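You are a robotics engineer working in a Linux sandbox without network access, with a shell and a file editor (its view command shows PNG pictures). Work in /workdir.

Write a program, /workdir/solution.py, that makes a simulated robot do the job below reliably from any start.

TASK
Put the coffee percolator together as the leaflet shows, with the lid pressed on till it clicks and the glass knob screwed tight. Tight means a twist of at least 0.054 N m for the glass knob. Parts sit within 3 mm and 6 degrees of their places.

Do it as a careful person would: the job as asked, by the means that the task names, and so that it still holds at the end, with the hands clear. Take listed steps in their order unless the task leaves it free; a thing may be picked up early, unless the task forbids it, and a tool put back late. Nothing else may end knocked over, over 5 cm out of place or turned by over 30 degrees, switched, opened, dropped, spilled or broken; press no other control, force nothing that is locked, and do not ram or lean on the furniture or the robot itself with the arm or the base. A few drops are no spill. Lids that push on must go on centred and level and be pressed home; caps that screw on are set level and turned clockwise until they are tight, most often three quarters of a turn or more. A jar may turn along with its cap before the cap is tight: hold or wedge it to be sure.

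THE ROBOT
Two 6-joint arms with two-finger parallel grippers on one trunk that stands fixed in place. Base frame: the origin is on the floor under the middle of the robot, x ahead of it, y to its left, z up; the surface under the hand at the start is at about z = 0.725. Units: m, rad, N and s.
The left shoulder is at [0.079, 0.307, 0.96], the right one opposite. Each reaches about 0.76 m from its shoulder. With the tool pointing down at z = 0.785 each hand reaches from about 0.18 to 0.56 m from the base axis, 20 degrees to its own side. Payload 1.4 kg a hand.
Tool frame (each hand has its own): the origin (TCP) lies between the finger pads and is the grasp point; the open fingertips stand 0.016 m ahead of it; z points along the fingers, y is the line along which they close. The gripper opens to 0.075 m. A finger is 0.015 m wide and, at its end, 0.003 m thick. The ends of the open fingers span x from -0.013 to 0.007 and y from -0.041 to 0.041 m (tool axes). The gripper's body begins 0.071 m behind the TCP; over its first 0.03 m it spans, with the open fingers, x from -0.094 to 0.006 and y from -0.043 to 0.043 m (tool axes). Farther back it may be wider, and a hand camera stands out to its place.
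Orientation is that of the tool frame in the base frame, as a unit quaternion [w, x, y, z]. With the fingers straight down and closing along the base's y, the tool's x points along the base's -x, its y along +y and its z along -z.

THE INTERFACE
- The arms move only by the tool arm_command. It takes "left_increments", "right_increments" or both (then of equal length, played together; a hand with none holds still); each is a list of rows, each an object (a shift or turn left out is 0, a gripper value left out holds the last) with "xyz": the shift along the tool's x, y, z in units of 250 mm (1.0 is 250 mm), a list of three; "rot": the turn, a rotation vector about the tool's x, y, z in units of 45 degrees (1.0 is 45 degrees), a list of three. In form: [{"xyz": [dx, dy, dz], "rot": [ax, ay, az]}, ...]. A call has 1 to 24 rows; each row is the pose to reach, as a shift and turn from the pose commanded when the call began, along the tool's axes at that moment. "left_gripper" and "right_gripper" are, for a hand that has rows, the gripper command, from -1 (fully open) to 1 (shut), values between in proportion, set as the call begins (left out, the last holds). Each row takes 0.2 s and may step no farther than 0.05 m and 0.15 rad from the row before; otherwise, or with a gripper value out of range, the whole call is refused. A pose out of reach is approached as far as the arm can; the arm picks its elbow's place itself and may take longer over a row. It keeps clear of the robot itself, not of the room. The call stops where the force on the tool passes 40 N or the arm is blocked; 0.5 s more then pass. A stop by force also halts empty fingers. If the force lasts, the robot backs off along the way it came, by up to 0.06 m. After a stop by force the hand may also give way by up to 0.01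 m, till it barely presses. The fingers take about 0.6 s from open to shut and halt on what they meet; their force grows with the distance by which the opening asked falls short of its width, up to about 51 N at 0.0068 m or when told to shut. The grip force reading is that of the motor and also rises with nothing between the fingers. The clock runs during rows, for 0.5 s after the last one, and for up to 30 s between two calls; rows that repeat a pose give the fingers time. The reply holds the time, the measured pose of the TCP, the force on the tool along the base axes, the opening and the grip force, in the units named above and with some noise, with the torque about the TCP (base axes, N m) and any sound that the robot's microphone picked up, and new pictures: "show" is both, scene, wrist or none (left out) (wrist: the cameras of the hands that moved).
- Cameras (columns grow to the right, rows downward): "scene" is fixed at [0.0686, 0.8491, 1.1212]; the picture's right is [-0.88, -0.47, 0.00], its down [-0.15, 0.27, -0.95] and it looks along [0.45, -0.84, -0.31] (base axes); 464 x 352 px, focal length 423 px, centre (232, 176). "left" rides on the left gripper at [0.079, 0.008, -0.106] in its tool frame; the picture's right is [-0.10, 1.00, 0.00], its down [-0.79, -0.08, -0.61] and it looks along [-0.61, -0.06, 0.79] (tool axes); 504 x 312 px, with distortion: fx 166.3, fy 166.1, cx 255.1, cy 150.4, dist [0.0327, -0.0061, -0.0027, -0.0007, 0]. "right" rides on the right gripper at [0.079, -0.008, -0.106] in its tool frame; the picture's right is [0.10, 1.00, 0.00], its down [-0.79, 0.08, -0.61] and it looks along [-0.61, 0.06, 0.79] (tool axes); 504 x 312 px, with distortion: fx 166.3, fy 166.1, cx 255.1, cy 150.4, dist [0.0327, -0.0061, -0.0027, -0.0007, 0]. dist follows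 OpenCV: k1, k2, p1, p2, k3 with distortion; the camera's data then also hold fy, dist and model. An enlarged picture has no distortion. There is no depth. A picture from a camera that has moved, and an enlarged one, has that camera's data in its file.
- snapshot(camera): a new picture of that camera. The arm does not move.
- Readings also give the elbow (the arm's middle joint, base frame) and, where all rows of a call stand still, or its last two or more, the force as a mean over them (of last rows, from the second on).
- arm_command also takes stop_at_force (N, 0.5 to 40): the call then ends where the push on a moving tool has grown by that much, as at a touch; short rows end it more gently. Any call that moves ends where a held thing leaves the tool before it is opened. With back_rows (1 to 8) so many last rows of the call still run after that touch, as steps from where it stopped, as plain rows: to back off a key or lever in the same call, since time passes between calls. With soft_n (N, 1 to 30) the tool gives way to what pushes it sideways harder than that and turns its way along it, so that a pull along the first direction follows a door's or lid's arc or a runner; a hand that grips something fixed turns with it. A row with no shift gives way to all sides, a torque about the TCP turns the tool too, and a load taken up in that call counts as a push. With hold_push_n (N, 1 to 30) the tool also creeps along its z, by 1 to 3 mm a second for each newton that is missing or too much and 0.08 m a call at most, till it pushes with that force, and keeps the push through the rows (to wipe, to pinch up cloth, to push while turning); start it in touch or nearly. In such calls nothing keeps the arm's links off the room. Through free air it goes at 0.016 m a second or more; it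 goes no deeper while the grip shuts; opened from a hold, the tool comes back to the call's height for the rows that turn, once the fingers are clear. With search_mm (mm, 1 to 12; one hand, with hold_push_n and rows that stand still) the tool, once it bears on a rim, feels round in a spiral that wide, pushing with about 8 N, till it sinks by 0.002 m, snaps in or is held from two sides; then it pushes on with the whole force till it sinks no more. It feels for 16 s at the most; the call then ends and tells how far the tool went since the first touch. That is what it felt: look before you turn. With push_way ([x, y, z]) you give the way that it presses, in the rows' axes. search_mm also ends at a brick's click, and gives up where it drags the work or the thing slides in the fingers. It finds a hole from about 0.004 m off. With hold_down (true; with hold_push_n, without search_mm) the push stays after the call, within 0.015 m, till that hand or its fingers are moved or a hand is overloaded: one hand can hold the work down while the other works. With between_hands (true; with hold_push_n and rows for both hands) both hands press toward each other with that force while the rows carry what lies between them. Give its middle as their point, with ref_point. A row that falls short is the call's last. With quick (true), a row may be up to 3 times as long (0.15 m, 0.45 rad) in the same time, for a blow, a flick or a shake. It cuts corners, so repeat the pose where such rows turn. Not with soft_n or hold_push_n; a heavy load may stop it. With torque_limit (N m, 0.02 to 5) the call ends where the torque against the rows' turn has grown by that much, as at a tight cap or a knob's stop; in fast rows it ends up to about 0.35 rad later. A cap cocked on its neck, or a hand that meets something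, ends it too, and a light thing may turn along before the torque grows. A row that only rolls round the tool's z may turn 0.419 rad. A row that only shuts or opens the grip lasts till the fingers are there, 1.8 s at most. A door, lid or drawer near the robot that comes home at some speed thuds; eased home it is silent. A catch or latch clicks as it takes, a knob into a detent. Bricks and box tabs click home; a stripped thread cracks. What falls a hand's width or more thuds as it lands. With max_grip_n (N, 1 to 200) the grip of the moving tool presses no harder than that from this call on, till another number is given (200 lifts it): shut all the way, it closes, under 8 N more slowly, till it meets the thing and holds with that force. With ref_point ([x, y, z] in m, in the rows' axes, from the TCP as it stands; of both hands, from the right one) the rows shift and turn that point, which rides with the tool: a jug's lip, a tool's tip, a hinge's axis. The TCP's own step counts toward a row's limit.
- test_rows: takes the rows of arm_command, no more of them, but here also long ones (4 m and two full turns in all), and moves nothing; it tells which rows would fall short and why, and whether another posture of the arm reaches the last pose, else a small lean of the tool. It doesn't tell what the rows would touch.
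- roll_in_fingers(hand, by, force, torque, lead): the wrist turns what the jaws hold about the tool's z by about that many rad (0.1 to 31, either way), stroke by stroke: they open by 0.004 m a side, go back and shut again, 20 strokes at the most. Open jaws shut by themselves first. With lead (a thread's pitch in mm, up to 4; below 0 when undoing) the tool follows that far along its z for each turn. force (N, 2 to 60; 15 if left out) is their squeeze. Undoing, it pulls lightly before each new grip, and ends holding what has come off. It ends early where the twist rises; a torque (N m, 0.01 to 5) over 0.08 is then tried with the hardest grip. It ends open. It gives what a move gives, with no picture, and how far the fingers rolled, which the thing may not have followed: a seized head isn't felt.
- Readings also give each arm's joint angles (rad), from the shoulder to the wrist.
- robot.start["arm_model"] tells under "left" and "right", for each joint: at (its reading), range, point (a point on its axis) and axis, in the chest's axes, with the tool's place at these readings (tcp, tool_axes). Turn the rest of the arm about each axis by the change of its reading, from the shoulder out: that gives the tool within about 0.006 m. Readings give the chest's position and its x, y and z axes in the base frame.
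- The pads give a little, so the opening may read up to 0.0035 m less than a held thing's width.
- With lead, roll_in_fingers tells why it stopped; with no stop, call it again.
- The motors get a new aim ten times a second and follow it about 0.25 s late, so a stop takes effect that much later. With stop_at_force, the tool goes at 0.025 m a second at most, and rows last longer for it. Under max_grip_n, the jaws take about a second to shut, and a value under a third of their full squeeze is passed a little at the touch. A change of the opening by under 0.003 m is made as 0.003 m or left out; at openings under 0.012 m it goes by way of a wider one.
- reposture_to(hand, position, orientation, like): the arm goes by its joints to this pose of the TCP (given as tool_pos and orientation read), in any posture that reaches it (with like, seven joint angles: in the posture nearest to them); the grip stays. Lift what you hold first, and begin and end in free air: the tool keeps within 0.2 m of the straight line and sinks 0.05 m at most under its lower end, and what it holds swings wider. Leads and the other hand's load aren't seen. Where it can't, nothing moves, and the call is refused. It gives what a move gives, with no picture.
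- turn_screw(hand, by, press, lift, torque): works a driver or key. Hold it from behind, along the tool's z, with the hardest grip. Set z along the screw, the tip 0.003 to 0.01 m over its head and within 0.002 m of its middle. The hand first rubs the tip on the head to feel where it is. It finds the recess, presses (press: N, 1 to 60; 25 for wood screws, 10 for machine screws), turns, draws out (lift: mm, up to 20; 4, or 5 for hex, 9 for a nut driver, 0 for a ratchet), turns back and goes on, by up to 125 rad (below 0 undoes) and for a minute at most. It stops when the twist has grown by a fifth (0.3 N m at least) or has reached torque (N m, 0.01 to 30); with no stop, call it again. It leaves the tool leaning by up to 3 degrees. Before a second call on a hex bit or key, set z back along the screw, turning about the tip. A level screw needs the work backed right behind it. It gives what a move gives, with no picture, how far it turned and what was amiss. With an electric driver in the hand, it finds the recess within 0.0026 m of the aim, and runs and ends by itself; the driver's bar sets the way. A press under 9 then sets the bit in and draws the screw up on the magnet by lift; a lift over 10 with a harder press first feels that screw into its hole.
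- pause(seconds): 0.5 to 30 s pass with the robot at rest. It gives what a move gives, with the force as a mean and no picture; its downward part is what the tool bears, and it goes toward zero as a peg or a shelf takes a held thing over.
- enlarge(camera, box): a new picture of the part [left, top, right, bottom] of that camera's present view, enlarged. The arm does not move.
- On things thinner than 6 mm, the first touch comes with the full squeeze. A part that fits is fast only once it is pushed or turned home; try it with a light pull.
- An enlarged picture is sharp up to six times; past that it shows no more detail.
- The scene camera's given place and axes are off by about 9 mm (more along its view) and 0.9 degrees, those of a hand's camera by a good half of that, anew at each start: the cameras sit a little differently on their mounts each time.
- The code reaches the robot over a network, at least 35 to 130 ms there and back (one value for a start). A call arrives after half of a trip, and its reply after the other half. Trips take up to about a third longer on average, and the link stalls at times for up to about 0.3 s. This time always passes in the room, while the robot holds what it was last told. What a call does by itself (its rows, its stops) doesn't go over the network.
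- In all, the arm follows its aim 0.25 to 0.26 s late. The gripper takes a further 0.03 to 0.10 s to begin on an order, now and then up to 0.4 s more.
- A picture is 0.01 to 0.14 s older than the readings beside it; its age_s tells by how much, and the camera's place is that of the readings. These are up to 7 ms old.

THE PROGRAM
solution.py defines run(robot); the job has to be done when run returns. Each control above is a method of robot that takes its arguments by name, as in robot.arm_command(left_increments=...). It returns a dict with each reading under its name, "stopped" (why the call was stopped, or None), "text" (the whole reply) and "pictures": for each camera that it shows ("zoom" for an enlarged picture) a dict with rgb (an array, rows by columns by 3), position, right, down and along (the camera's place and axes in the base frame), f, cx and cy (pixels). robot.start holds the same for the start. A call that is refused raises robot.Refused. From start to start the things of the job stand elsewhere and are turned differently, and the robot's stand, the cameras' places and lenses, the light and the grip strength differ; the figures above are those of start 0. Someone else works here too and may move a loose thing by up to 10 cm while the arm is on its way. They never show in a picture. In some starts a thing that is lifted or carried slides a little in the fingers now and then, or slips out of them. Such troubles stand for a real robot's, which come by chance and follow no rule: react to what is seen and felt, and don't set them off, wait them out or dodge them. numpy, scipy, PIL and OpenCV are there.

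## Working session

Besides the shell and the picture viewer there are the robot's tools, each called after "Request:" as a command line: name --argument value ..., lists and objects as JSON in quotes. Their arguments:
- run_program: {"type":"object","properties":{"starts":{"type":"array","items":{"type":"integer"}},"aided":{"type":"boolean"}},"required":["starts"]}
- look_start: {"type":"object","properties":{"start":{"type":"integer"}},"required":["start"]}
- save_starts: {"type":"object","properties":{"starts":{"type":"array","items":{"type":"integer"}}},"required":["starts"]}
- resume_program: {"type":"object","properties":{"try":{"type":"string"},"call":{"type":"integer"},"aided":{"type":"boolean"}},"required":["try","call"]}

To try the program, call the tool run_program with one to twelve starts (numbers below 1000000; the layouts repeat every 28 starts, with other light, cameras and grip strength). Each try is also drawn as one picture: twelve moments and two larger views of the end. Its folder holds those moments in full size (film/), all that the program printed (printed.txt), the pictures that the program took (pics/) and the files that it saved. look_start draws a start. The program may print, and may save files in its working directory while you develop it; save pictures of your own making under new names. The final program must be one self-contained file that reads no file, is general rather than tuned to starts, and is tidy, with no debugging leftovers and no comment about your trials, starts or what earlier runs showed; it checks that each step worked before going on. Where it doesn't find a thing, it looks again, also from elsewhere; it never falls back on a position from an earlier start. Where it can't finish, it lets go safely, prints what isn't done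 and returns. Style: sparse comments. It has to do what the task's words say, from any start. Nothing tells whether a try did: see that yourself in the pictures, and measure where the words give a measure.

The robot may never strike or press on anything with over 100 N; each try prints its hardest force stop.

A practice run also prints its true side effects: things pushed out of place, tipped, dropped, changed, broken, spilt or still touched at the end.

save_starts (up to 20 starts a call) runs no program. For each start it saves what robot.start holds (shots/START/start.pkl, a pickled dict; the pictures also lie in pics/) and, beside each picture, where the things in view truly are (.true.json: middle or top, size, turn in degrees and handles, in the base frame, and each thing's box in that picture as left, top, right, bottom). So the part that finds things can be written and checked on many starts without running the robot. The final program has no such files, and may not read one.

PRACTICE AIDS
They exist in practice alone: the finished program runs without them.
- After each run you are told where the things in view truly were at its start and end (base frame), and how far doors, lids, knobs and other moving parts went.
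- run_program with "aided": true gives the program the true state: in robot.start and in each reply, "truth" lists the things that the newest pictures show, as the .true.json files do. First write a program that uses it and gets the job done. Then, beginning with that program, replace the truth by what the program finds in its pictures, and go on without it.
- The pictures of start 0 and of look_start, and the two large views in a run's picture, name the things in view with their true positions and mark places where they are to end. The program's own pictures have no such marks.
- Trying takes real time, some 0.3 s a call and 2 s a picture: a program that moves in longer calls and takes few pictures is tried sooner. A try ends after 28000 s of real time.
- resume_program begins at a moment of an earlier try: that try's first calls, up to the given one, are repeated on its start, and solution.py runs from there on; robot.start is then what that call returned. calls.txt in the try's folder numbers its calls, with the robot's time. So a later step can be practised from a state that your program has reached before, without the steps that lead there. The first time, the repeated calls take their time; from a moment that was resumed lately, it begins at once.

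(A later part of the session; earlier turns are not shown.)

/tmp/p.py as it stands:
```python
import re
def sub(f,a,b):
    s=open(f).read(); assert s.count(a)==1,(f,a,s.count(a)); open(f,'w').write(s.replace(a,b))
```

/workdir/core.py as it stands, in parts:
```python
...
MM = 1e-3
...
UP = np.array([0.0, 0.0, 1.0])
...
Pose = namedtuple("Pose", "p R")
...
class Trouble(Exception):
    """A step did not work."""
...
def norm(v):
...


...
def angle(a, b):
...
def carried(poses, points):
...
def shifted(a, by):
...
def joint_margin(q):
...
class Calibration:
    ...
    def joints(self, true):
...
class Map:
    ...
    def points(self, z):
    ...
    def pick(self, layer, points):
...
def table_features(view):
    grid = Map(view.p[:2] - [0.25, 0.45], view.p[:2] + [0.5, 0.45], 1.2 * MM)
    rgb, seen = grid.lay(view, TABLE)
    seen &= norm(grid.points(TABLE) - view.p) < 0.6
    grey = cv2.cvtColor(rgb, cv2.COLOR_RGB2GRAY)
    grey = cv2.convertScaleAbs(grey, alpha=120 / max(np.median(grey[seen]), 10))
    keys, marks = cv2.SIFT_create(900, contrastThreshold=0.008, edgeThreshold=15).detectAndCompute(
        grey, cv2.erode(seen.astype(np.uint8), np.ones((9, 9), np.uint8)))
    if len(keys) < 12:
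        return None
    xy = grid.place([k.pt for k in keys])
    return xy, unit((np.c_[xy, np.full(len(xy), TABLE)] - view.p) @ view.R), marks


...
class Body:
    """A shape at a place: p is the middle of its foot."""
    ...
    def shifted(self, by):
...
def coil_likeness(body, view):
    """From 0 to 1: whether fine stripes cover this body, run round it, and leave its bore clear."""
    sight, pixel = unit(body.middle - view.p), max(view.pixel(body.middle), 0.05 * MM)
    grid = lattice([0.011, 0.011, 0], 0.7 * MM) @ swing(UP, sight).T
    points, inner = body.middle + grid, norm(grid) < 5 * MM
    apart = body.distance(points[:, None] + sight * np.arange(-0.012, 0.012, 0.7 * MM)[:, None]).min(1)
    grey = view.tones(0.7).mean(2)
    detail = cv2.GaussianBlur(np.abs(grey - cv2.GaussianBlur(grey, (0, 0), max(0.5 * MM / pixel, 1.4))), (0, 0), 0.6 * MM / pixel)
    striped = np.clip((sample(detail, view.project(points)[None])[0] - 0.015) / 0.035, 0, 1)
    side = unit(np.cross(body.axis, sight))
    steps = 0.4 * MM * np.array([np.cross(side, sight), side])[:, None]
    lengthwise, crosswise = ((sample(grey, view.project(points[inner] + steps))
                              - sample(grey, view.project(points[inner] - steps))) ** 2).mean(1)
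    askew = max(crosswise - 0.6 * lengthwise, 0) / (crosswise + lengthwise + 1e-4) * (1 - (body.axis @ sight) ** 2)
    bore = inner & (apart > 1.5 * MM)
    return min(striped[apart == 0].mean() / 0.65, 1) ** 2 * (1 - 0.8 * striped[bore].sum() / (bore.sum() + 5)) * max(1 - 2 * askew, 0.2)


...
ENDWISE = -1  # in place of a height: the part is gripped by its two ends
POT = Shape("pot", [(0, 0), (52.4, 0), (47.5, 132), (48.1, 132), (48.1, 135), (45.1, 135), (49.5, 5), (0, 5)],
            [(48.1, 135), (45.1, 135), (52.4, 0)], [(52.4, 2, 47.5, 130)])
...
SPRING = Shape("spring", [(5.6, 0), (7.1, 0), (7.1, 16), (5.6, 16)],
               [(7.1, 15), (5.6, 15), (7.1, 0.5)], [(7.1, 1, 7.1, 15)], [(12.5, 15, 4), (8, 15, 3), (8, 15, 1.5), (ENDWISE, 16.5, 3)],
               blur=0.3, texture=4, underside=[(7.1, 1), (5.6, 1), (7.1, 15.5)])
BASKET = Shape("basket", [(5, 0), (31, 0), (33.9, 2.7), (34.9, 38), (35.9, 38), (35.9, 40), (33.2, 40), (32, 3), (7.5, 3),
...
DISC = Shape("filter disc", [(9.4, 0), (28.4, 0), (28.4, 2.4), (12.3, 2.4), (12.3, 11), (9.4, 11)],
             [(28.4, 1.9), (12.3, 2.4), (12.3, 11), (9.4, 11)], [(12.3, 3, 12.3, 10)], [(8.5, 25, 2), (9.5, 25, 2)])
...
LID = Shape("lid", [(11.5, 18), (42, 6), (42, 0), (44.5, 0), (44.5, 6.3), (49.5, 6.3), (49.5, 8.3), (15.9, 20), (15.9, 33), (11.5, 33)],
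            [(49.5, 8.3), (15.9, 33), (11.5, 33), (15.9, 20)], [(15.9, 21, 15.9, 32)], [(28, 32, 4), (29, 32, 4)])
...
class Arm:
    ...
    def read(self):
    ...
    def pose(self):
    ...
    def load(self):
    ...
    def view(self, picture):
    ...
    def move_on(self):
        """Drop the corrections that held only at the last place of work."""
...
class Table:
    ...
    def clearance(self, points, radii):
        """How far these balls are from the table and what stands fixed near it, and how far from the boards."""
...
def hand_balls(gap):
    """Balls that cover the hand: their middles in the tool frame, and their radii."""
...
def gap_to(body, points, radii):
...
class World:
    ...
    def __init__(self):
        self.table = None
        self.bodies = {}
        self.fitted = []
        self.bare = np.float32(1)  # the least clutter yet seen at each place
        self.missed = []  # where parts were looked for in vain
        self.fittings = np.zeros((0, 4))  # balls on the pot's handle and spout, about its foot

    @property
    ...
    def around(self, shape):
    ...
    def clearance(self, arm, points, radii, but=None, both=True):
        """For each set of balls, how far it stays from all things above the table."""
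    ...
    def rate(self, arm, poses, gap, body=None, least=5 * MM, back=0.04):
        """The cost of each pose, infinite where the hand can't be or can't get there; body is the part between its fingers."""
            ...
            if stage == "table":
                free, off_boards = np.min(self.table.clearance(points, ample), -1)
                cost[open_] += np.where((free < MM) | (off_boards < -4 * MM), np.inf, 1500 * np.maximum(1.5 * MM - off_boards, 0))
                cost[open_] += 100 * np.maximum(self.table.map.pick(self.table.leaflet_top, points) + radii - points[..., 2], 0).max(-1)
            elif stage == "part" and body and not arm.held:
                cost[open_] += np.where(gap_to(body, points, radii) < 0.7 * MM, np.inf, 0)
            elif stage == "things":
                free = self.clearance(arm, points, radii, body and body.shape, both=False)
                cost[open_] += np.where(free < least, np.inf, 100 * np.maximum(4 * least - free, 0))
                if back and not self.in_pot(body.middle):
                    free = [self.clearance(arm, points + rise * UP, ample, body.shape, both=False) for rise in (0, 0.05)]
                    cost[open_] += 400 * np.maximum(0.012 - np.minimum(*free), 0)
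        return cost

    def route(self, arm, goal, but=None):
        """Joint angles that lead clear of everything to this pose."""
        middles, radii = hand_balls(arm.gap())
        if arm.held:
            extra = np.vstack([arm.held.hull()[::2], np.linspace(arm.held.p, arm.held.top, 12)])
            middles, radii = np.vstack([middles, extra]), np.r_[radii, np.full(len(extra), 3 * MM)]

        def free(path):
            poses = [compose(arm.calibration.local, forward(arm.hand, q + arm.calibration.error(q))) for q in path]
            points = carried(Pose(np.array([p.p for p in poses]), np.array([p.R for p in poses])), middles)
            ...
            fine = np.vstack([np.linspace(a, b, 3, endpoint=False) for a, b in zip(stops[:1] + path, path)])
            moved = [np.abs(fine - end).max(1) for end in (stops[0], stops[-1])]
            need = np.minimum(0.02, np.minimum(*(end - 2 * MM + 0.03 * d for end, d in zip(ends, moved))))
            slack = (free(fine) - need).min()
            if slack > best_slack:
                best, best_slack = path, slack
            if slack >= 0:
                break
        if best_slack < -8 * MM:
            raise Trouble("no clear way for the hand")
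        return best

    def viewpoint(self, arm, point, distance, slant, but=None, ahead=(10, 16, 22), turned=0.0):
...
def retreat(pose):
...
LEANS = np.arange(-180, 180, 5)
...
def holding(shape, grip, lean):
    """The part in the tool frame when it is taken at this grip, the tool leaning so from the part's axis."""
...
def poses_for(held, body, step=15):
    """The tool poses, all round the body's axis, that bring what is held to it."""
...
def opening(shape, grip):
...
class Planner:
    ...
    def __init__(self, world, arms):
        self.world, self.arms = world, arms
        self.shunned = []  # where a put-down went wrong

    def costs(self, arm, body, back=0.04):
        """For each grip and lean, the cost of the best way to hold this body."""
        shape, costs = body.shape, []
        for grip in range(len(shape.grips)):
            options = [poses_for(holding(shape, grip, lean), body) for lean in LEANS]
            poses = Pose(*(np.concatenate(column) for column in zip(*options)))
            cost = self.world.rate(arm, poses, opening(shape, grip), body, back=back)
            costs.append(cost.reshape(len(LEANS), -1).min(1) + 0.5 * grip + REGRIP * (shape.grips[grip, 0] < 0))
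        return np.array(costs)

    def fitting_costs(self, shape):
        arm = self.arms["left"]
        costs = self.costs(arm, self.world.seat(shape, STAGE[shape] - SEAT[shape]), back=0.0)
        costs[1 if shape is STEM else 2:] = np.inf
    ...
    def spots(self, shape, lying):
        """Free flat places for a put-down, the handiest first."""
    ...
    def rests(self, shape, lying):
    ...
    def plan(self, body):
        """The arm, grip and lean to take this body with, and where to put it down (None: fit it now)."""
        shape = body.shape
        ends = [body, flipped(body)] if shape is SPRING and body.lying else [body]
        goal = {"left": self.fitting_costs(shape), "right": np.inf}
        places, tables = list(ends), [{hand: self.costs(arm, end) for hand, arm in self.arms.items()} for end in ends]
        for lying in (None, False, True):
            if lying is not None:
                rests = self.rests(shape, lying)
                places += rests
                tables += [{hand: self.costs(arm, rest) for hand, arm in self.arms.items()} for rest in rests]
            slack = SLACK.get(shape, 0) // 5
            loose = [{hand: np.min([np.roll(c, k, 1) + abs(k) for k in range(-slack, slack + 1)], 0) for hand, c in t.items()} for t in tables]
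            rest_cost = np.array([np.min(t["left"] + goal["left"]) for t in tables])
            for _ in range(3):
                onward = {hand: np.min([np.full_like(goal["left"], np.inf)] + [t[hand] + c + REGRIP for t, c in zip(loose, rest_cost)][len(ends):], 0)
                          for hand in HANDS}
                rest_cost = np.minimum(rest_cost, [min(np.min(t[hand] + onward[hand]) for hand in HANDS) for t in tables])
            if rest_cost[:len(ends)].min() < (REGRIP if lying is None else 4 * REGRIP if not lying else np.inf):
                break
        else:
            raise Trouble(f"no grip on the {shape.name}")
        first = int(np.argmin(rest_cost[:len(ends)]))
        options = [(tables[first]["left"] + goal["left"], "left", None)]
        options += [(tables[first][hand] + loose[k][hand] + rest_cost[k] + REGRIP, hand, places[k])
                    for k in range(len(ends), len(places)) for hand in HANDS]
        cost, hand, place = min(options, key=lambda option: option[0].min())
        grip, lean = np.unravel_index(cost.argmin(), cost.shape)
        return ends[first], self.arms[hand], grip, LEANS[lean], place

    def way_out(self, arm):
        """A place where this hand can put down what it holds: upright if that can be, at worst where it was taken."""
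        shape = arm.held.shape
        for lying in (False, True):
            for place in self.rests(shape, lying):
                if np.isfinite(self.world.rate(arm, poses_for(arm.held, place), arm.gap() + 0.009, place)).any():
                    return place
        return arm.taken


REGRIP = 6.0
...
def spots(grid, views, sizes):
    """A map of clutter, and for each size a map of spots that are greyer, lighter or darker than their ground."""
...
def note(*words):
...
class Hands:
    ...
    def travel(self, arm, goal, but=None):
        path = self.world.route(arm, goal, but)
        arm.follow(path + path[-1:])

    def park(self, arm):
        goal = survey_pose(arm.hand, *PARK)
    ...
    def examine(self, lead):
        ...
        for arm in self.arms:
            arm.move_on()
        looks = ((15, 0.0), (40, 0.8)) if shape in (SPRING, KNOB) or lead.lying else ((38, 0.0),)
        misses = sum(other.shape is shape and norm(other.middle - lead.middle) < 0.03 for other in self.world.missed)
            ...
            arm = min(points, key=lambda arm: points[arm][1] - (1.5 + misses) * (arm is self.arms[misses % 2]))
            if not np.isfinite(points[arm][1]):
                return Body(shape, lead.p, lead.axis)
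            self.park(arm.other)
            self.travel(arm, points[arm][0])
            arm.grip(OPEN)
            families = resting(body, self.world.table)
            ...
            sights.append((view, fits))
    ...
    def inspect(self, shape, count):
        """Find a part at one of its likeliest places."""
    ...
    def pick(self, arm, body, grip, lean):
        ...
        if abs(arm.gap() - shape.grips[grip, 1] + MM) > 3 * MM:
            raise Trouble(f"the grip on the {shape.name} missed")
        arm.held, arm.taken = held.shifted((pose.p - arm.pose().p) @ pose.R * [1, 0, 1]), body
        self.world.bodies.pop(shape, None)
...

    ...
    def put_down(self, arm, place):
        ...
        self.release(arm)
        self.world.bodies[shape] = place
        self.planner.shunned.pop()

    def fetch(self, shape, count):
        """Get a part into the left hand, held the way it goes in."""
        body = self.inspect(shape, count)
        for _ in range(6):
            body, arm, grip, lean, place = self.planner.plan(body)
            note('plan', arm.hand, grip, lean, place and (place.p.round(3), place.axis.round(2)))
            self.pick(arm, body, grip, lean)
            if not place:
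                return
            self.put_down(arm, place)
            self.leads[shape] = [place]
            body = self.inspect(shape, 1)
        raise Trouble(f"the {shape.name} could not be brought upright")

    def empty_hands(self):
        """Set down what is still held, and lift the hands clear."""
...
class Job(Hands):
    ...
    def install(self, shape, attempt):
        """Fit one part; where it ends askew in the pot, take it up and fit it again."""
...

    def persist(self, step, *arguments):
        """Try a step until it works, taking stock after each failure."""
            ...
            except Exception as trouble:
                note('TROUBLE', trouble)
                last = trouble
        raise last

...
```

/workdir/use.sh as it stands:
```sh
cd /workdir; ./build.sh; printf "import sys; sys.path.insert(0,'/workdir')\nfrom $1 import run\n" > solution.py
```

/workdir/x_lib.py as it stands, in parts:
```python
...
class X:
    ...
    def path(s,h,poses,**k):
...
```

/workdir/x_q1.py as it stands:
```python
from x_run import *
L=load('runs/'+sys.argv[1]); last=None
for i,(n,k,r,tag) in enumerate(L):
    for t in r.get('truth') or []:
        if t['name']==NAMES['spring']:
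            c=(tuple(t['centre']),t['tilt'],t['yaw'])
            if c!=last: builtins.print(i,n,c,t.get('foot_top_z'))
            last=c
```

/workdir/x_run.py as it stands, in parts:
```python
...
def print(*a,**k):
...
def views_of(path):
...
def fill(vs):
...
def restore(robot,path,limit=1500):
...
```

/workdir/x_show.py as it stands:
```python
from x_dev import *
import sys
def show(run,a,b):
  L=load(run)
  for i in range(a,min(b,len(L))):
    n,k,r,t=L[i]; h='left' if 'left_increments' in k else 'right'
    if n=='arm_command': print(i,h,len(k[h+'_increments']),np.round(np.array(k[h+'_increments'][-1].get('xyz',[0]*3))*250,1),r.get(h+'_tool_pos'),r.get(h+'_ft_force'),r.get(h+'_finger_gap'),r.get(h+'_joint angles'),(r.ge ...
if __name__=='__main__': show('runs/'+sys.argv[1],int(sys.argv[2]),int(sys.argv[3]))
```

```bash
cd /workdir && cat > /tmp/e.py <<'EOF'
import sys; sys.path.insert(0,'/tmp')
from p import sub
sub('src/c2_parts.py','''               [(7.1, 15), (5.6, 15), (7.1, 0.5)], [(7.1, 1, 7.1, 15)], [(12.5, 15, 4), (8, 15, 3), (8, 15, 1.5), (ENDWISE, 16.5, 3)],
               blur=0.3, texture=4, underside=[(7.1, 1), (5.6, 1), (7.1, 15.5)])''',
'''               [(7.3, 15), (5.8, 15), (7.3, 0.5)], [(7.1, 1, 7.1, 15)],
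               [(12.5, 15, 4), (8, 15, 3), (8, 15, 1.5), (ENDWISE, 16.5, 3), (ENDWISE, 16.5, 1)],
               blur=0.3, texture=4, underside=[(7.3, 1), (5.8, 1), (7.3, 15.5)])''')
sub('src/e_world.py','''        if best_slack < -8 * MM:
            raise Trouble("no clear way for the hand")
        return best
''','''        return best if best_slack > -8 * MM else None
''')
sub('src/e_world.py','''"""Joint angles that lead clear of everything to this pose."""''','''"""Joint angles that lead clear of everything to this pose, or None."""''')
sub('src/g_hands.py','''        path = self.world.route(arm, goal, but)
        arm.follow''','''        path = self.world.route(arm, goal, but)
        if not path:
            raise Trouble("there is no clear way for the hand")
        arm.follow''')
sub('src/g_hands.py','''            if not np.isfinite(points[arm][1]):
                return Body(shape, lead.p, lead.axis)
            self.park(arm.other)
            self.travel(arm, points[arm][0])
''','''            goal, cost = points[arm]
            self.park(arm.other)
            if not np.isfinite(cost) or not self.world.route(arm, goal):
                return Body(shape, lead.p, lead.axis)
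            self.travel(arm, goal)
''')
sub('src/e_world.py','''        self.shunned = []  # where a put-down went wrong

    def costs(self, arm, body, back=0.04):
        """For each grip and lean, the cost of the best way to hold this body."""
        shape, costs = body.shape, []
        for grip in range(len(shape.grips)):
            options = [poses_for(holding(shape, grip, lean), body) for lean in LEANS]
            poses = Pose(*(np.concatenate(column) for column in zip(*options)))
            cost = self.world.rate(arm, poses, opening(shape, grip), body, back=back)
            costs.append(cost.reshape(len(LEANS), -1).min(1) + 0.5 * grip + REGRIP * (shape.grips[grip, 0] < 0))
        return np.array(costs)
''','''        self.shunned = []  # where a put-down went wrong
        self.misses = []  # the hands, grips and leans that have missed the part in work

    def costs(self, arm, body, back=0.04, step=15):
        """For each grip and lean, the cost of the best way to hold this body."""
        shape = body.shape
        costs = np.full((len(shape.grips), len(LEANS)), np.inf)
        for grip, (height, _, _) in enumerate(shape.grips):
            leans = LEANS[:1] if height < 0 else LEANS
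            options = [poses_for(holding(shape, grip, lean), body, step) for lean in leans]
            poses = Pose(*(np.concatenate(column) for column in zip(*options)))
            cost = self.world.rate(arm, poses, opening(shape, grip), body, back=back)
            costs[grip, :len(leans)] = cost.reshape(len(leans), -1).min(1) + 0.5 * grip + REGRIP * (height < 0)
        return costs
''')
sub('src/e_world.py','''        places, tables = list(ends), [{hand: self.costs(arm, end) for hand, arm in self.arms.items()} for end in ends]
''','''        places = list(ends)
        tables = [{hand: self.costs(arm, end, step=5 if end.lying else 15) for hand, arm in self.arms.items()} for end in ends]
        for hand, grip, lean in self.misses:
            for table in tables:
                table[hand][grip, np.abs(LEANS - lean) <= 5] += 2.5
''')
sub('src/g_hands.py','''            raise Trouble(f"the grip on the {shape.name} missed")
        arm.held, arm.taken''','''            self.planner.misses.append((arm.hand, grip, lean))
            raise Trouble(f"the grip on the {shape.name} missed")
        self.planner.misses.clear()
        arm.held, arm.taken''')
sub('src/i_run.py' if 'def persist' in open('src/i_run.py').read() else 'src/h_job.py','''                note('TROUBLE', trouble)
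''','''                note('TROUBLE', trouble)
                print(f"A step did not work: {trouble}.")
''')
EOF
python3 /tmp/e.py && ./build.sh && cat > x_q8.py <<'EOF'
from x_run import *
from core import *
P=builtins.print
for run,ck in (('032_start123','T133'),('032_start95','T162'),('032_start123','T252')):
    J,_=pickle.load(open(f'runs/{run}/ck_{ck}.pkl','rb')); W=J.world; b=W.bodies[SPRING]; J.planner.misses=[]
    for a in J.arms: a.move_on()
    for k in range(1 if ck!='T252' else 3):
        t=time.time()
        try:
            body,arm,g,l,pl=J.planner.plan(b); P(run,ck,arm.hand,g,l,pl.p,pl.axis,'%.0fs'%(time.time()-t),flush=True); J.planner.misses.append((arm.hand,g,l))
        except Trouble as e: P(run,ck,e,time.time()-t)
EOF
export OMP_NUM_THREADS=1; timeout 500 python3 x_q8.py
```

```text
032_start123 T133 right 4 -180 [0.3909 0.02   0.7321] [-0.866 -0.5    0.   ] 8s
032_start95 T162 no grip on the spring 8.197428703308105
032_start123 T252 left 0 -40 [0.384 0.032 0.725] [0. 0. 1.] 3s
032_start123 T252 left 0 -50 [0.384 0.032 0.725] [0. 0. 1.] 3s
032_start123 T252 left 1 -40 [0.384 0.032 0.725] [0. 0. 1.] 3s
```

```bash
cd /workdir && cat > x_q9.py <<'EOF'
from x_run import *
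from core import *
P=builtins.print
J,_=pickle.load(open(f'runs/032_start95/ck_T162.pkl','rb')); W=J.world; b=W.bodies[SPRING]; J.planner.misses=[]
for a in J.arms: a.move_on()
P(W.table.map.pick(W.table.on_board,b.middle))
arm=J.right
for grip in (3,4):
    po=poses_for(holding(SPRING,grip,0),b,5); q=arm.calibration.joints(po); m=joint_margin(q); m2=joint_margin(arm.calibration.joints(shifted(po,.04*retreat(po))))
    mi,ra=hand_balls(opening(SPRING,grip)); pts=carried(po,mi); fr,ob=np.min(W.table.clearance(pts,ra+.3*np.maximum(ra-3*MM,0)),-1)
    for k in np.where((po.R[:,2,2]<-.4)&(po.R[:,0,2]>0))[0]: P(grip,'pitch %.0f'%angle(po.R[k,:,2],-UP),q[k].round(2),'m %.2f %.2f'%(m[k],m2[k]),'free %.1f %.1f'%(fr[k]*1e3,ob[k]*1e3),'part %.1f'%(gap_to(b,pts[k],ra)*1e3),'things %.0f'%(W.clearance(arm,pts[k][None],ra,SPRING,False)[0]*1e3))
EOF
export OMP_NUM_THREADS=1; timeout 500 python3 x_q9.py
```

```text
-0.0243938
3 pitch 0 [0.38 1.52 0.24 1.36 1.6  0.31] m -0.31 -0.31 free 4.1 4.8 part 7.2 things 26
3 pitch 65 [ 0.52  1.13  1.5  -0.61  1.16  0.17] m 0.93 0.95 free -48.4 2.2 part 7.2 things 3
3 pitch 60 [ 0.51  1.12  1.44 -0.44  1.19  0.21] m 0.89 1.00 free -33.6 2.2 part 7.2 things 2
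3 pitch 55 [ 0.5   1.12  1.35 -0.26  1.22  0.23] m 0.80 0.90 free -18.7 2.2 part 7.2 things 3
3 pitch 50 [ 0.49  1.14  1.24 -0.08  1.26  0.26] m 0.69 0.78 free -3.9 2.7 part 7.2 things 4
3 pitch 45 [0.47 1.17 1.1  0.1  1.29 0.28] m 0.55 0.64 free 1.7 2.7 part 7.2 things -0
3 pitch 40 [0.46 1.23 0.92 0.3  1.33 0.29] m 0.37 0.46 free 1.9 2.7 part 7.2 things -1
3 pitch 35 [0.45 1.34 0.66 0.54 1.36 0.31] m 0.11 0.21 free 2.1 2.7 part 7.2 things 2
3 pitch 30 [0.44 1.53 0.24 0.86 1.4  0.31] m -0.31 -0.31 free 2.3 2.7 part 7.2 things 8
3 pitch 25 [0.43 1.52 0.24 0.95 1.43 0.32] m -0.31 -0.31 free 2.6 2.7 part 7.2 things 16
3 pitch 20 [0.42 1.52 0.24 1.04 1.47 0.32] m -0.31 -0.31 free 2.8 2.7 part 7.2 things 24
3 pitch 15 [0.41 1.51 0.24 1.12 1.5  0.32] m -0.31 -0.31 free 3.1 2.7 part 7.2 things 24
3 pitch 10 [0.4  1.51 0.24 1.2  1.54 0.32] m -0.31 -0.31 free 3.4 4.8 part 7.2 things 26
3 pitch 5 [0.39 1.52 0.24 1.28 1.57 0.32] m -0.31 -0.31 free 3.7 4.8 part 7.2 things 28
4 pitch 0 [0.38 1.52 0.24 1.36 1.6  0.31] m -0.31 -0.31 free 6.1 4.9 part 7.2 things 26
4 pitch 65 [ 0.52  1.13  1.51 -0.61  1.16  0.17] m 0.92 0.95 free -47.1 2.2 part 7.2 things 2
4 pitch 60 [ 0.51  1.11  1.45 -0.44  1.19  0.21] m 0.90 1.00 free -32.2 2.2 part 7.2 things 3
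4 pitch 55 [ 0.5   1.11  1.36 -0.26  1.22  0.23] m 0.81 0.91 free -17.2 2.7 part 7.2 things 4
4 pitch 50 [ 0.49  1.13  1.25 -0.08  1.26  0.26] m 0.70 0.79 free -2.2 2.7 part 7.2 things 4
4 pitch 45 [0.47 1.16 1.11 0.1  1.29 0.28] m 0.56 0.65 free 3.5 2.7 part 7.2 things -0
4 pitch 40 [0.46 1.22 0.93 0.3  1.33 0.29] m 0.38 0.47 free 3.8 2.7 part 7.2 things -1
4 pitch 35 [0.45 1.33 0.67 0.54 1.36 0.31] m 0.12 0.22 free 4.0 2.7 part 7.2 things 2
4 pitch 30 [0.44 1.53 0.24 0.86 1.4  0.32] m -0.31 -0.31 free 4.3 2.7 part 7.2 things 8
4 pitch 25 [0.43 1.52 0.24 0.95 1.43 0.32] m -0.31 -0.31 free 4.6 3.0 part 7.2 things 17
4 pitch 20 [0.42 1.51 0.24 1.04 1.47 0.32] m -0.31 -0.31 free 4.9 3.5 part 7.2 things 24
4 pitch 15 [0.41 1.51 0.24 1.12 1.5  0.32] m -0.31 -0.31 free 5.2 3.9 part 7.2 things 24
4 pitch 10 [0.4  1.51 0.24 1.2  1.54 0.32] m -0.31 -0.31 free 5.5 4.8 part 7.2 things 27
4 pitch 5 [0.39 1.51 0.24 1.28 1.57 0.32] m -0.31 -0.31 free 5.8 4.8 part 7.2 things 28
```

```bash
cd /workdir && cat > /tmp/e.py <<'EOF'
import sys; sys.path.insert(0,'/tmp')
from p import sub
sub('src/e_world.py','''        """The arm, grip and lean to take this body with, and where to put it down (None: fit it now)."""
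''','''        """The arm, grip and lean to take this body with, and where to put it down (None: fit it now), if there is a way."""
''')
sub('src/e_world.py','''        else:
            raise Trouble(f"no grip on the {shape.name}")
''','''        else:
            return None
''')
sub('src/e_world.py','''    def way_out(self, arm):
''','''    def blocker(self, body):
        """The loose part that keeps the hands from this body."""
        world, kept = self.world, dict(self.world.bodies)
        loose = [other for other in world.around(body.shape) if other.shape not in (POT, *world.fitted)]
        try:
            for other in sorted(loose, key=lambda other: norm(other.middle - body.middle))[:4]:
                del world.bodies[other.shape]
                if self.plan(body):
                    return other.shape
        finally:
            world.bodies = kept
        raise Trouble(f"there is no grip on the {body.shape.name}")

    def way_out(self, arm):
''')
sub('src/g_hands.py','''        self.world.bodies[shape] = place
        self.planner.shunned.pop()
''','''        self.world.bodies[shape], self.leads[shape] = place, [place]
        self.planner.shunned.pop()

    def move_aside(self, shape):
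        plan = self.planner.plan(self.inspect(shape, 1))
        if not plan:
            raise Trouble(f"the {shape.name} is in the way")
        body, arm, grip, lean, place = plan
        note('aside', shape.name, arm.hand, grip, lean)
        self.planner.shunned.append(body.middle)
        self.pick(arm, body, grip, lean)
        self.put_down(arm, place or self.planner.way_out(arm))
''')
sub('src/g_hands.py','''        for _ in range(6):
            body, arm, grip, lean, place = self.planner.plan(body)
            note('plan', arm.hand, grip, lean, place and (place.p.round(3), place.axis.round(2)))
            self.pick(arm, body, grip, lean)
            if not place:
                return
            self.put_down(arm, place)
            self.leads[shape] = [place]
            body = self.inspect(shape, 1)
''','''        for _ in range(7):
            plan = self.planner.plan(body)
            if plan:
                body, arm, grip, lean, place = plan
                note('plan', arm.hand, grip, lean, place and (place.p.round(3), place.axis.round(2)))
                self.pick(arm, body, grip, lean)
                if not place:
                    return
                self.put_down(arm, place)
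            else:
                self.move_aside(self.planner.blocker(body))
                self.leads[shape] = [body]
            body = self.inspect(shape, 1)
''')
EOF
python3 /tmp/e.py && cat > x_q10.py <<'EOF'
from x_run import *
from core import *
def run(robot):
    T={t['name']:t for t in robot.start.get('truth') or []}
    p=os.getcwd(); ck='032_start95/ck_T162.pkl' if 'start95' in p else '032_start123/ck_T252.pkl'
    robot,J,_=restore(robot,'/workdir/runs/'+ck,1000)
    J.rig.reply=robot.start; J.planner.misses=[]
    if 'start123' in p: J.empty_hands(); J.leads[SPRING]=[J.world.bodies[SPRING]]
    try: J.install(SPRING,0); note('fitted',SPRING); builtins.print('done',robot.n)
    except Exception: builtins.print(traceback.format_exc()[-600:])
EOF
./use.sh x_q10
```

```text
(no output)
```

Request:
resume_program --try "032_start95" --call 162 --aided true

```text
start 95: the program ran to its end; ended at 236 s after 6 calls; force stops 0; side effects: none; picture: runs/034_start95/film.png
truly, at the start (base frame, m): percolator pot middle [0.515, 0.112, 0.792], turned 113.0 degrees; pump stem middle [0.661, 0.299, 0.804], turned 56.0 degrees; basket spring middle [0.637, -0.049, 0.732], turned -179.0 degrees; grounds basket middle [0.524, 0.456, 0.753], turned 105.0 degrees; filter disc middle [0.558, -0.25, 0.738], turned -143.0 degrees; spreader plate middle [0.658, 0.418, 0.742], turned -59.0 degrees; percolator lid middle [0.529, -0.13, 0.749], turned 49.0 degrees; glass knob middle [0.373, -0.248, 0.748], turned -90.0 degrees; blue prep board middle [0.555, 0.367, 0.729], turned -93.0 degrees
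truly, at the end (base frame, m): percolator pot middle [0.515, 0.112, 0.792], turned 113.0 degrees; pump stem middle [0.516, 0.111, 0.8], turned 25.0 degrees; basket spring middle [0.637, -0.049, 0.732], turned -179.0 degrees; grounds basket middle [0.524, 0.456, 0.753], turned 105.0 degrees; filter disc middle [0.558, -0.25, 0.738], turned -143.0 degrees; spreader plate middle [0.659, 0.418, 0.742], turned -59.0 degrees; percolator lid middle [0.529, -0.13, 0.749], turned 49.0 degrees; glass knob middle [0.373, -0.248, 0.748], turned -90.0 degrees; teal prep board middle [0.51, -0.197, 0.729], turned -82.0 degrees; percolator leaflet middle [0.855, 0.027, 0.858], turned -84.0 degrees; green beaker middle [0.73, -0.355, 0.769], turned -90.0 degrees; yellow beaker middle [0.635, -0.4, 0.769], turned -90.0 degrees; blue prep board middle [0.555, 0.367, 0.729], turned -93.0 degrees; purple beaker middle [0.825, -0.4, 0.769], turned -90.0 degrees
(most recent call last):
  File "/workdir/x_q10.py", line 9, in run
    try: J.install(SPRING,0); note('fitted',SPRING); builtins.print('done',robot.n)
         ~~~~~~~~~^^^^^^^^^^
  File "/workdir/core.py", line 1946, in install
    self.fetch(shape, 1 + attempt)
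    ~~~~~~~~~~^^^^^^^^^^^^^^^^^^^^
  File "/workdir/core.py", line 1737, in fetch
    self.move_aside(self.planner.blocker(body))
                    ~~~~~~~~~~~~~~~~~~~~^^^^^^
  File "/workdir/core.py", line 1282, in blocker
    raise Trouble(f"there is no grip on the {body.shape.name}")
core.Trouble: there is no grip on the spring
```

Request:
resume_program --try "032_start123" --call 251 --aided true

```text
start 123: the program ran to its end; ended at 449 s after 26 calls; force stops 0; side effects: perc spring is still touched; picture: runs/035_start123/film.png
truly, at the start (base frame, m): percolator pot middle [0.515, 0.112, 0.792], turned 113.0 degrees; pump stem middle [0.661, 0.299, 0.804], turned 56.0 degrees; basket spring middle [0.637, -0.049, 0.732], turned -179.0 degrees; grounds basket middle [0.524, 0.456, 0.753], turned 105.0 degrees; filter disc middle [0.558, -0.25, 0.738], turned -143.0 degrees; spreader plate middle [0.658, 0.418, 0.742], turned -59.0 degrees; percolator lid middle [0.529, -0.13, 0.749], turned 49.0 degrees; glass knob middle [0.373, -0.248, 0.748], turned -90.0 degrees; teal prep board middle [0.51, -0.197, 0.729], turned -82.0 degrees
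truly, at the end (base frame, m): percolator pot middle [0.515, 0.112, 0.792], turned 113.0 degrees; pump stem middle [0.516, 0.109, 0.8], turned 31.0 degrees; basket spring middle [0.366, -0.115, 0.778], turned -146.0 degrees; filter disc middle [0.558, -0.25, 0.738], turned -143.0 degrees; spreader plate middle [0.659, 0.418, 0.742], turned -59.0 degrees; percolator lid middle [0.528, -0.13, 0.749], turned 49.0 degrees; glass knob middle [0.373, -0.248, 0.748], turned -90.0 degrees; teal prep board middle [0.51, -0.197, 0.729], turned -82.0 degrees; yellow beaker middle [0.635, -0.4, 0.769], turned -90.0 degrees; yellow beaker lid middle [0.625, -0.505, 0.735], turned -90.0 degrees
1946, in install
    self.fetch(shape, 1 + attempt)
    ~~~~~~~~~~^^^^^^^^^^^^^^^^^^^^
  File "/workdir/core.py", line 1732, in fetch
    self.pick(arm, body, grip, lean)
    ~~~~~~~~~^^^^^^^^^^^^^^^^^^^^^^^
  File "/workdir/core.py", line 1645, in pick
    self.raise_load(arm)
    ~~~~~~~~~~~~~~~^^^^^
  File "/workdir/core.py", line 1651, in raise_load
    return self.check_hold(arm)
           ~~~~~~~~~~~~~~~^^^^^
  File "/workdir/core.py", line 1675, in check_hold
    raise Trouble(f"the {shape.name} is not in the fingers as it was")
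core.Trouble: the spring is not in the fingers as it was
```

```bash
cd /workdir; for r in 034_start95 035_start123; do echo == $r; sed -E 's/ +/ /g; s/\[ /[/g; s/ \]/]/g; s/([0-9]\.[0-9])[0-9]{3}/\1/g; s/^\[([0-9]+) [0-9]+s\]/\1/' runs/$r/notes.txt | grep -v -E "pot |stem stem|press|offset" | cut -c1-130; done
```

```text
== 034_start95
3 #1 examine right spring sc 0.74 d [2.4 3.8 -2.7] da 89.7 tilt 89.7 [0.37 0.74]
6 #2 examine right spring sc 0.74 d [2.4 3.8 -2.7] da 89.7 tilt 89.7 [0.38 0.74]
== 035_start123
8 #1 examine right spring sc 0.55 d [2.9 -3. -2.5] da 1.3 tilt 89.9 [0.16 0.55]
11 #2 examine right spring sc 0.64 d [3. -1.1 -4.] da 1.7 tilt 89.5 [0.33 0.64]
11 plan left 0 -40 (array([0.384, 0.032, 0.725]), array([0., 0., 1.]))
16 #3 sight left spring sc 0.84 d [-1.9 -11.7 -5.4] da 3.4 tilt 88.6
18 felt -3.2
21 #4 sight left spring sc 0.88 d [4.1 -1.7 1.1] da 1.8 tilt 89.1
24 gripped 13.8 [-1.2 -1.1 0.7]
26 #5 held left spring sc 0.26 d [0.2 0.4 -0.3] da 0.0 tilt 89.1
```

```bash
cd /workdir && python3 mont.py /tmp/m.png 2 1.4 runs/035_start123/ov/{004a_sight,005a_held}.jpg; cat > x_q11.py <<'EOF'
from x_run import *
from core import *
P=builtins.print
J,_=pickle.load(open(f'runs/032_start95/ck_T162.pkl','rb')); W=J.world; b=W.bodies[SPRING]; J.planner.misses=[]
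for a in J.arms: a.move_on()
del W.bodies[LID]
c=J.planner.costs(J.right,b,step=5); P(c.min(1))
pl=J.planner.plan(b); P(pl and pl[1:4])
for lying in (False,True):
    rs=J.planner.rests(SPRING,lying); P(len(rs),J.planner.spots(SPRING,lying))
e=views_of('runs/035_start123/views.pkl')[-1]; v=fill(e[4])[0]; P(e[5].score,coil_likeness(e[5],v))
EOF
export OMP_NUM_THREADS=1; timeout 500 python3 x_q11.py
```

```text
[inf inf inf inf inf]
None
5 [array([0.384, 0.016, 0.725]), array([ 0.368, -0.048,  0.725]), array([0.384, 0.08 , 0.725]), array([ 0.432, -0.032,  0.725]), array([ 0.368, -0.128,  0.733])]
36 [array([0.384, 0.016, 0.725]), array([ 0.368, -0.048,  0.725]), array([0.384, 0.08 , 0.725])]
0.263865695071407 0.29807744707380024
```

View /tmp/m.png

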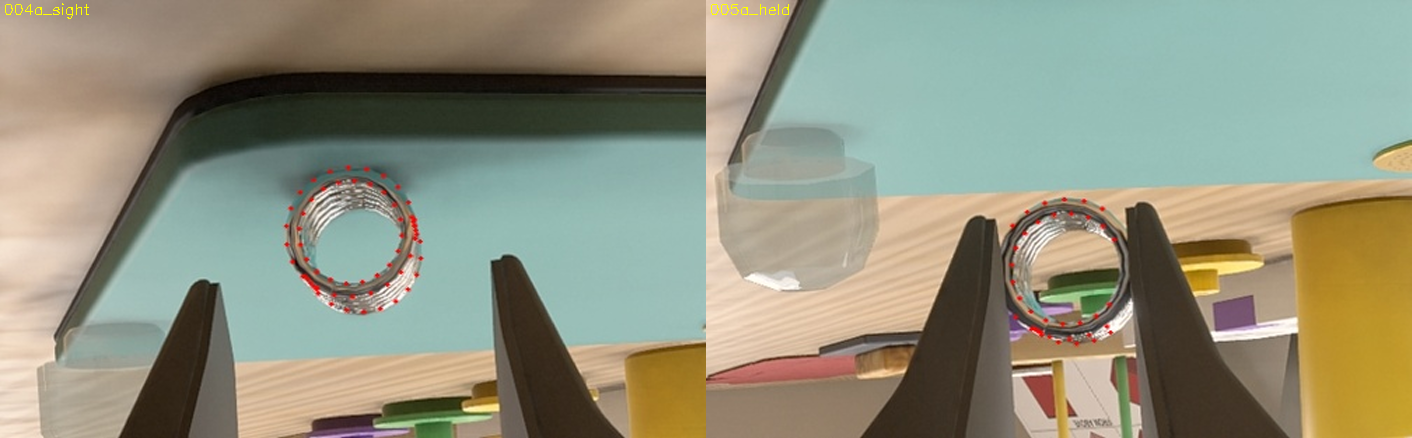

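```bash
cd /workdir && cat > /tmp/e.py <<'EOF'
import sys; sys.path.insert(0,'/tmp')
from p import sub
sub('src/c1_fit.py','''    bore = inner & (apart > 1.5 * MM)
''','''    bore = inner & (apart > 1.5 * MM) & (view.gap > 0.02)  # anything may show through a spring that is held
''')
sub('src/e_world.py','''        self.missed = []  # where parts were looked for in vain
''','''        self.missed = []  # where parts were looked for in vain
        self.squeeze = 0.0  # how much of its ample berth a hand gives up to reach a part that is hemmed in
''')
sub('src/e_world.py','''np.where(free < least, np.inf, 100 *''','''np.where(free < least - self.squeeze, np.inf, 100 *''')
sub('src/e_world.py','''        """The loose part that keeps the hands from this body."""''','''        """The loose part that keeps the hands from this body, or None."""''')
sub('src/e_world.py','''            world.bodies = kept
        raise Trouble(f"there is no grip on the {body.shape.name}")
''','''            world.bodies = kept
        return None
''')
sub('src/g_hands.py','''        self.planner.misses.clear()
''','''        self.planner.misses, self.world.squeeze = [], 0.0
''')
sub('src/g_hands.py','''                self.move_aside(self.planner.blocker(body))
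                self.leads[shape] = [body]
            body = self.inspect(shape, 1)
        raise Trouble(f"the {shape.name} could not be brought upright")
''','''                blocker, self.leads[shape] = self.planner.blocker(body), [body]
                if blocker:
                    self.move_aside(blocker)
                elif self.world.squeeze < 0.01:
                    self.world.squeeze += 4 * MM
                else:
                    break
            body = self.inspect(shape, 1)
        raise Trouble(f"there is no way to bring the {shape.name} to the pot")
''')
sub('src/g_hands.py','''        body = self.inspect(shape, count)
        for _ in range(7):''','''        self.world.squeeze = 0.0
        body = self.inspect(shape, count)
        for _ in range(8):''')
EOF
python3 /tmp/e.py && cat > x_q10.py <<'EOF'
from x_run import *
from core import *
def run(robot):
    p=os.getcwd(); ck='032_start95/ck_T162.pkl' if 'start95' in p else '032_start123/ck_T252.pkl'
    robot,J,_=restore(robot,'/workdir/runs/'+ck,700)
    J.rig.reply=robot.start; J.planner.misses=[]; J.world.squeeze=0.
    try:
        if 'start123' in p: J.empty_hands(); J.leads[SPRING]=[J.world.bodies[SPRING]]
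        else: J.move_aside(DISC)
        J.fetch(SPRING,1); builtins.print('done',robot.n)
    except Exception: builtins.print(traceback.format_exc()[-400:])
EOF
cat > nn.sh <<'EOF'
sed -E 's/ +/ /g; s/\[ /[/g; s/ \]/]/g; s/([0-9]\.[0-9])[0-9]{3}/\1/g; s/^\[([0-9]+) [0-9]+s\]/\1/' runs/$1/notes.txt | grep -v -E "pot |stem stem|press|offset" | cut -c1-130
EOF
chmod +x nn.sh; ./use.sh x_q10
```

```text
(no output)
```

Request:
resume_program --try "032_start95" --call 162 --aided true

```text
start 95: the program ran to its end; ended at 438 s after 80 calls; force stops 0; side effects: none; picture: runs/036_start95/film.png
truly, at the start (base frame, m): percolator pot middle [0.515, 0.112, 0.792], turned 113.0 degrees; pump stem middle [0.661, 0.299, 0.804], turned 56.0 degrees; basket spring middle [0.637, -0.049, 0.732], turned -179.0 degrees; grounds basket middle [0.524, 0.456, 0.753], turned 105.0 degrees; filter disc middle [0.558, -0.25, 0.738], turned -143.0 degrees; spreader plate middle [0.658, 0.418, 0.742], turned -59.0 degrees; percolator lid middle [0.529, -0.13, 0.749], turned 49.0 degrees; glass knob middle [0.373, -0.248, 0.748], turned -90.0 degrees; blue prep board middle [0.555, 0.367, 0.729], turned -93.0 degrees
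truly, at the end (base frame, m): percolator pot middle [0.515, 0.112, 0.792], turned 113.0 degrees; pump stem middle [0.516, 0.111, 0.8], turned 25.0 degrees; basket spring middle [0.359, -0.157, 0.74], turned -153.0 degrees; grounds basket middle [0.524, 0.456, 0.753], turned 105.0 degrees; filter disc middle [0.41, -0.034, 0.73], turned -114.0 degrees; spreader plate middle [0.659, 0.418, 0.742], turned -59.0 degrees; percolator lid middle [0.529, -0.131, 0.749], turned 49.0 degrees; glass knob middle [0.373, -0.248, 0.748], turned -90.0 degrees; teal prep board middle [0.51, -0.197, 0.729], turned -82.0 degrees; yellow beaker middle [0.635, -0.4, 0.769], turned -90.0 degrees; green beaker middle [0.73, -0.355, 0.769], turned -90.0 degrees; yellow beaker lid middle [0.625, -0.505, 0.735], turned -90.0 degrees
all last):
  File "/workdir/x_q10.py", line 10, in run
    J.fetch(SPRING,1); builtins.print('done',robot.n)
    ~~~~~~~^^^^^^^^^^
  File "/workdir/core.py", line 1734, in fetch
    self.pick(arm, body, grip, lean)
    ~~~~~~~~~^^^^^^^^^^^^^^^^^^^^^^^
  File "/workdir/core.py", line 1642, in pick
    raise Trouble(f"the grip on the {shape.name} missed")
core.Trouble: the grip on the spring missed
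```

Request:
resume_program --try "032_start123" --call 251 --aided true

```text
start 123: the program ran to its end; ended at 505 s after 51 calls; force stops 0; side effects: perc spring is still touched; picture: runs/037_start123/film.png
truly, at the start (base frame, m): percolator pot middle [0.515, 0.112, 0.792], turned 113.0 degrees; pump stem middle [0.661, 0.299, 0.804], turned 56.0 degrees; basket spring middle [0.637, -0.049, 0.732], turned -179.0 degrees; grounds basket middle [0.524, 0.456, 0.753], turned 105.0 degrees; filter disc middle [0.558, -0.25, 0.738], turned -143.0 degrees; spreader plate middle [0.658, 0.418, 0.742], turned -59.0 degrees; percolator lid middle [0.529, -0.13, 0.749], turned 49.0 degrees; glass knob middle [0.373, -0.248, 0.748], turned -90.0 degrees; teal prep board middle [0.51, -0.197, 0.729], turned -82.0 degrees
truly, at the end (base frame, m): percolator pot middle [0.515, 0.112, 0.792], turned 113.0 degrees; pump stem middle [0.516, 0.109, 0.8], turned 31.0 degrees; basket spring middle [0.387, 0.046, 0.77], turned -155.0 degrees; filter disc middle [0.558, -0.25, 0.738], turned -143.0 degrees; spreader plate middle [0.659, 0.418, 0.742], turned -59.0 degrees; percolator lid middle [0.528, -0.13, 0.749], turned 49.0 degrees; glass knob middle [0.373, -0.248, 0.748], turned -90.0 degrees; teal prep board middle [0.51, -0.197, 0.729], turned -82.0 degrees; blue prep board middle [0.555, 0.367, 0.729], turned -93.0 degrees; yellow beaker middle [0.635, -0.4, 0.769], turned -90.0 degrees; yellow beaker lid middle [0.625, -0.505, 0.735], turned -90.0 degrees
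done 51
```

```bash
cd /workdir; ./nn.sh 036_start95; echo; ./nn.sh 037_start123
```

```text
3 #1 examine right disc sc 0.89 d [0.6 1.6 -3.9] da 0.4 tilt 0.4 [0.89]
3 aside filter disc right 0 15
6 #2 sight right disc sc 0.88 d [1.5 -0.8 -0.1] da 0.0 tilt 0.4
8 #3 sight right disc sc 0.73 d [-0.2 -0.1 -0.3] da 0.1 tilt 0.5
10 gripped 22.6 [0.4 -0.1 0.015]
12 #4 held right disc sc 0.79 d [0.1 0.2 0.3] da 0.1 tilt 0.6
14 #5 held right disc sc 0.79 d [-0.3 -1.5 1.] da 0.2 tilt 0.3
17 put down [0.6 0.9 -2.847]
22 #6 examine right spring sc 0.74 d [2.6 5.9 -5.1] da 90.5 tilt 90.5 [0.41 0.74]
25 #7 examine right spring sc 0.74 d [2.6 5.9 -5.1] da 90.5 tilt 90.5 [0.38 0.73]
28 #8 examine right spring sc 0.73 d [-1.6 -7.8 -2.1] da 1.4 tilt 89.7 [0.48 0.73]
31 #9 examine right spring sc 0.74 d [0.8 -8.2 -2.8] da 0.1 tilt 90.4 [0.38 0.74]
34 #10 examine right spring sc 0.75 d [-0.4 -7.7 -1.8] da 2.0 tilt 89.5 [0.47 0.75]
37 #11 examine right spring sc 0.75 d [2.8 -6.4 -3.9] da 0.9 tilt 90.2 [0.39 0.75]
37 plan right 3 -180 (array([0.372, -0.151, 0.74]), array([-0.5 , 0.87, 0.]))
41 #12 sight right spring sc 0.75 d [-0.5 5.9 -6.] da 1.5 tilt 90.5
43 felt -2.2
47 #13 sight right spring sc 0.74 d [3.5 2.7 0.3] da 2.2 tilt 90.4
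52 gripped 15.2 [0.5 0.3 0.2]
54 #14 held right spring sc 0.77 d [-0.1 -0.1 0.1] da 0.0 tilt 90.4
56 #15 held right spring sc 0.63 d [-0.2 0.8 0.1] da 0.0 tilt 90.4
58 put down [-0.1 -0.8 3.9]
63 #16 examine right spring sc 0.64 d [-0.7 -0.4 -4.3] da 2.2 tilt 89.9 [0.16 0.64]
66 #17 examine right spring sc 0.71 d [-2.4 3.3 -4.7] da 1.4 tilt 88.6 [0.39 0.71]
66 plan left 0 -40 (array([0.4 , 0.224, 0.725]), array([0., 0., 1.]))
71 #18 sight left spring sc 0.78 d [-0. -14.2 -11.6] da 3.7 tilt 88.7
74 felt -8.3
77 #19 sight left spring sc 0.74 d [8.1 -0.3 2.6] da 0.4 tilt 88.9
80 gripped 0.0 [-0.5 0.2 -0.4]

8 #1 examine right spring sc 0.59 d [3.2 -2.2 -2.1] da 2.5 tilt 90.0 [0.17 0.59]
11 #2 examine right spring sc 0.66 d [2.7 -3.5 0.2] da 0.4 tilt 89.3 [0.3 0.66]
11 plan left 0 -40 (array([0.384, 0.032, 0.725]), array([0., 0., 1.]))
16 #3 sight left spring sc 0.82 d [-2.1 -11.9 -5.] da 2.0 tilt 88.3
18 felt -3.4
21 #4 sight left spring sc 0.85 d [4. 0.7 1.] da 1.0 tilt 89.3
23 gripped 13.8 [-0.0 -0.8 0.7]
25 #5 held left spring sc 0.90 d [-0.1 0.3 -0.8] da 0.1 tilt 89.5
28 #6 held left spring sc 0.88 d [0.2 0.1 -0.] da 0.1 tilt 0.2
30 put down [2.2 2.0 3.8]
35 #7 examine left spring sc 0.78 d [-3.4 2.4 0.] da 4.3 tilt 4.3 [0.78 0.37]
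38 #8 examine left spring sc 0.78 d [-3.4 2.4 0.] da 4.3 tilt 4.3 [0.76 0.7]
38 plan left 0 20 None
42 #9 sight left spring sc 0.83 d [-1. -0.9 0.5] da 2.6 tilt 2.6
45 felt -4.2
47 #10 sight left spring sc 0.88 d [3.1 -1.6 1.3] da 0.5 tilt 0.5
49 gripped 13.8 [0.3 -0.4 -0.0]
51 #11 held left spring sc 0.93 d [2.3 -0.1 -1.4] da 0.8 tilt 1.0
```

```bash
cd /workdir && python3 mont.py /tmp/m.png 2 1.5 runs/036_start95/ov/{018a_sight,019a_sight}.jpg; python3 x_show.py 036_start95 67 80 | cut -c1-170; timeout 100 python3 x_q1.py 036_start95 | tail -4
```

```text
67 right 12 [  98.5  -91.2 -247.6] [0.2983, -0.3569, 0.9781] [0.2, -0.6, -0.5] 0.075 [-0.246, -0.037, 0.0, 1.855, 1.213, 1.536, -0.072]  
68 left 24 [  73.8 -450.7  198.1] [0.3666, -0.1015, 0.7951] [-0.2, -0.4, 2.3] 0.0167 [0.887, 0.656, 0.0, 1.953, -0.302, 1.464, -0.026]  
69 left 1 [-2.2 -1.1  1. ] [0.3659, -0.104, 0.7963] [-1.0, 2.1, 1.5] 0.0167 [0.89, 0.656, 0.0, 1.955, -0.316, 1.464, -0.023]  
70 left 6 [0 0 0] [0.3659, -0.1038, 0.796] [0.5, 1.0, 2.4] 0.0288 [0.89, 0.656, 0.0, 1.955, -0.316, 1.464, -0.023]  
72 left 8 [32.8 -7.9 31.3] [0.3587, -0.1117, 0.7521] [0.0, 1.4, 1.3] 0.0288 [0.901, 0.791, 0.0, 1.943, -0.429, 1.422, -0.058]  
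73 left 20 [0 0 0] [0.3625, -0.1231, 0.739] [-0.5, 0.2, 4.3] 0.0288 [0.904, 0.86, 0.0, 1.929, -0.543, 1.41, -0.058]  
74 left 12 [0 0 0] [0.3628, -0.1236, 0.7383] [-1.3, -0.4, 6.3] 0.0288 [0.904, 0.866, 0.0, 1.929, -0.553, 1.41, -0.058]  
75 left 2 [ -1.5   0.8 -23.8] [0.351, -0.0972, 0.7411] [-1.3, 1.4, -0.1] 0.0288 [0.895, 0.789, 0.0, 1.965, -0.393, 1.428, -0.065]  
76 left 2 [-16.7  -1.8  -1.2] [0.3551, -0.1076, 0.7538] [1.5, -1.3, -1.8] 0.0288 [0.901, 0.773, 0.0, 1.965, -0.428, 1.426, -0.058]  
78 left 5 [-1.9  2.4 19.5] [0.3653, -0.1205, 0.7457] [-1.3, 2.0, 0.5] 0.0288 [0.901, 0.836, 0.0, 1.885, -0.419, 1.422, -0.061]  
79 left 1 [ 3.1 -0.5  2. ] [0.3641, -0.1199, 0.7419] [0.8, 0.0, 0.8] 0.0288 [0.901, 0.845, 0.0, 1.888, -0.429, 1.417, -0.065]  
57 arm_command ((0.376, -0.146, 0.749), 88, -143.0) [0.74, 0.759]
58 arm_command ((0.376, -0.146, 0.741), 88, -143.0) [0.731, 0.751]
59 arm_command ((0.375, -0.146, 0.74), 90, -152.0) [0.73, 0.751]
80 arm_command ((0.359, -0.157, 0.74), 90, -153.0) [0.73, 0.751]
```

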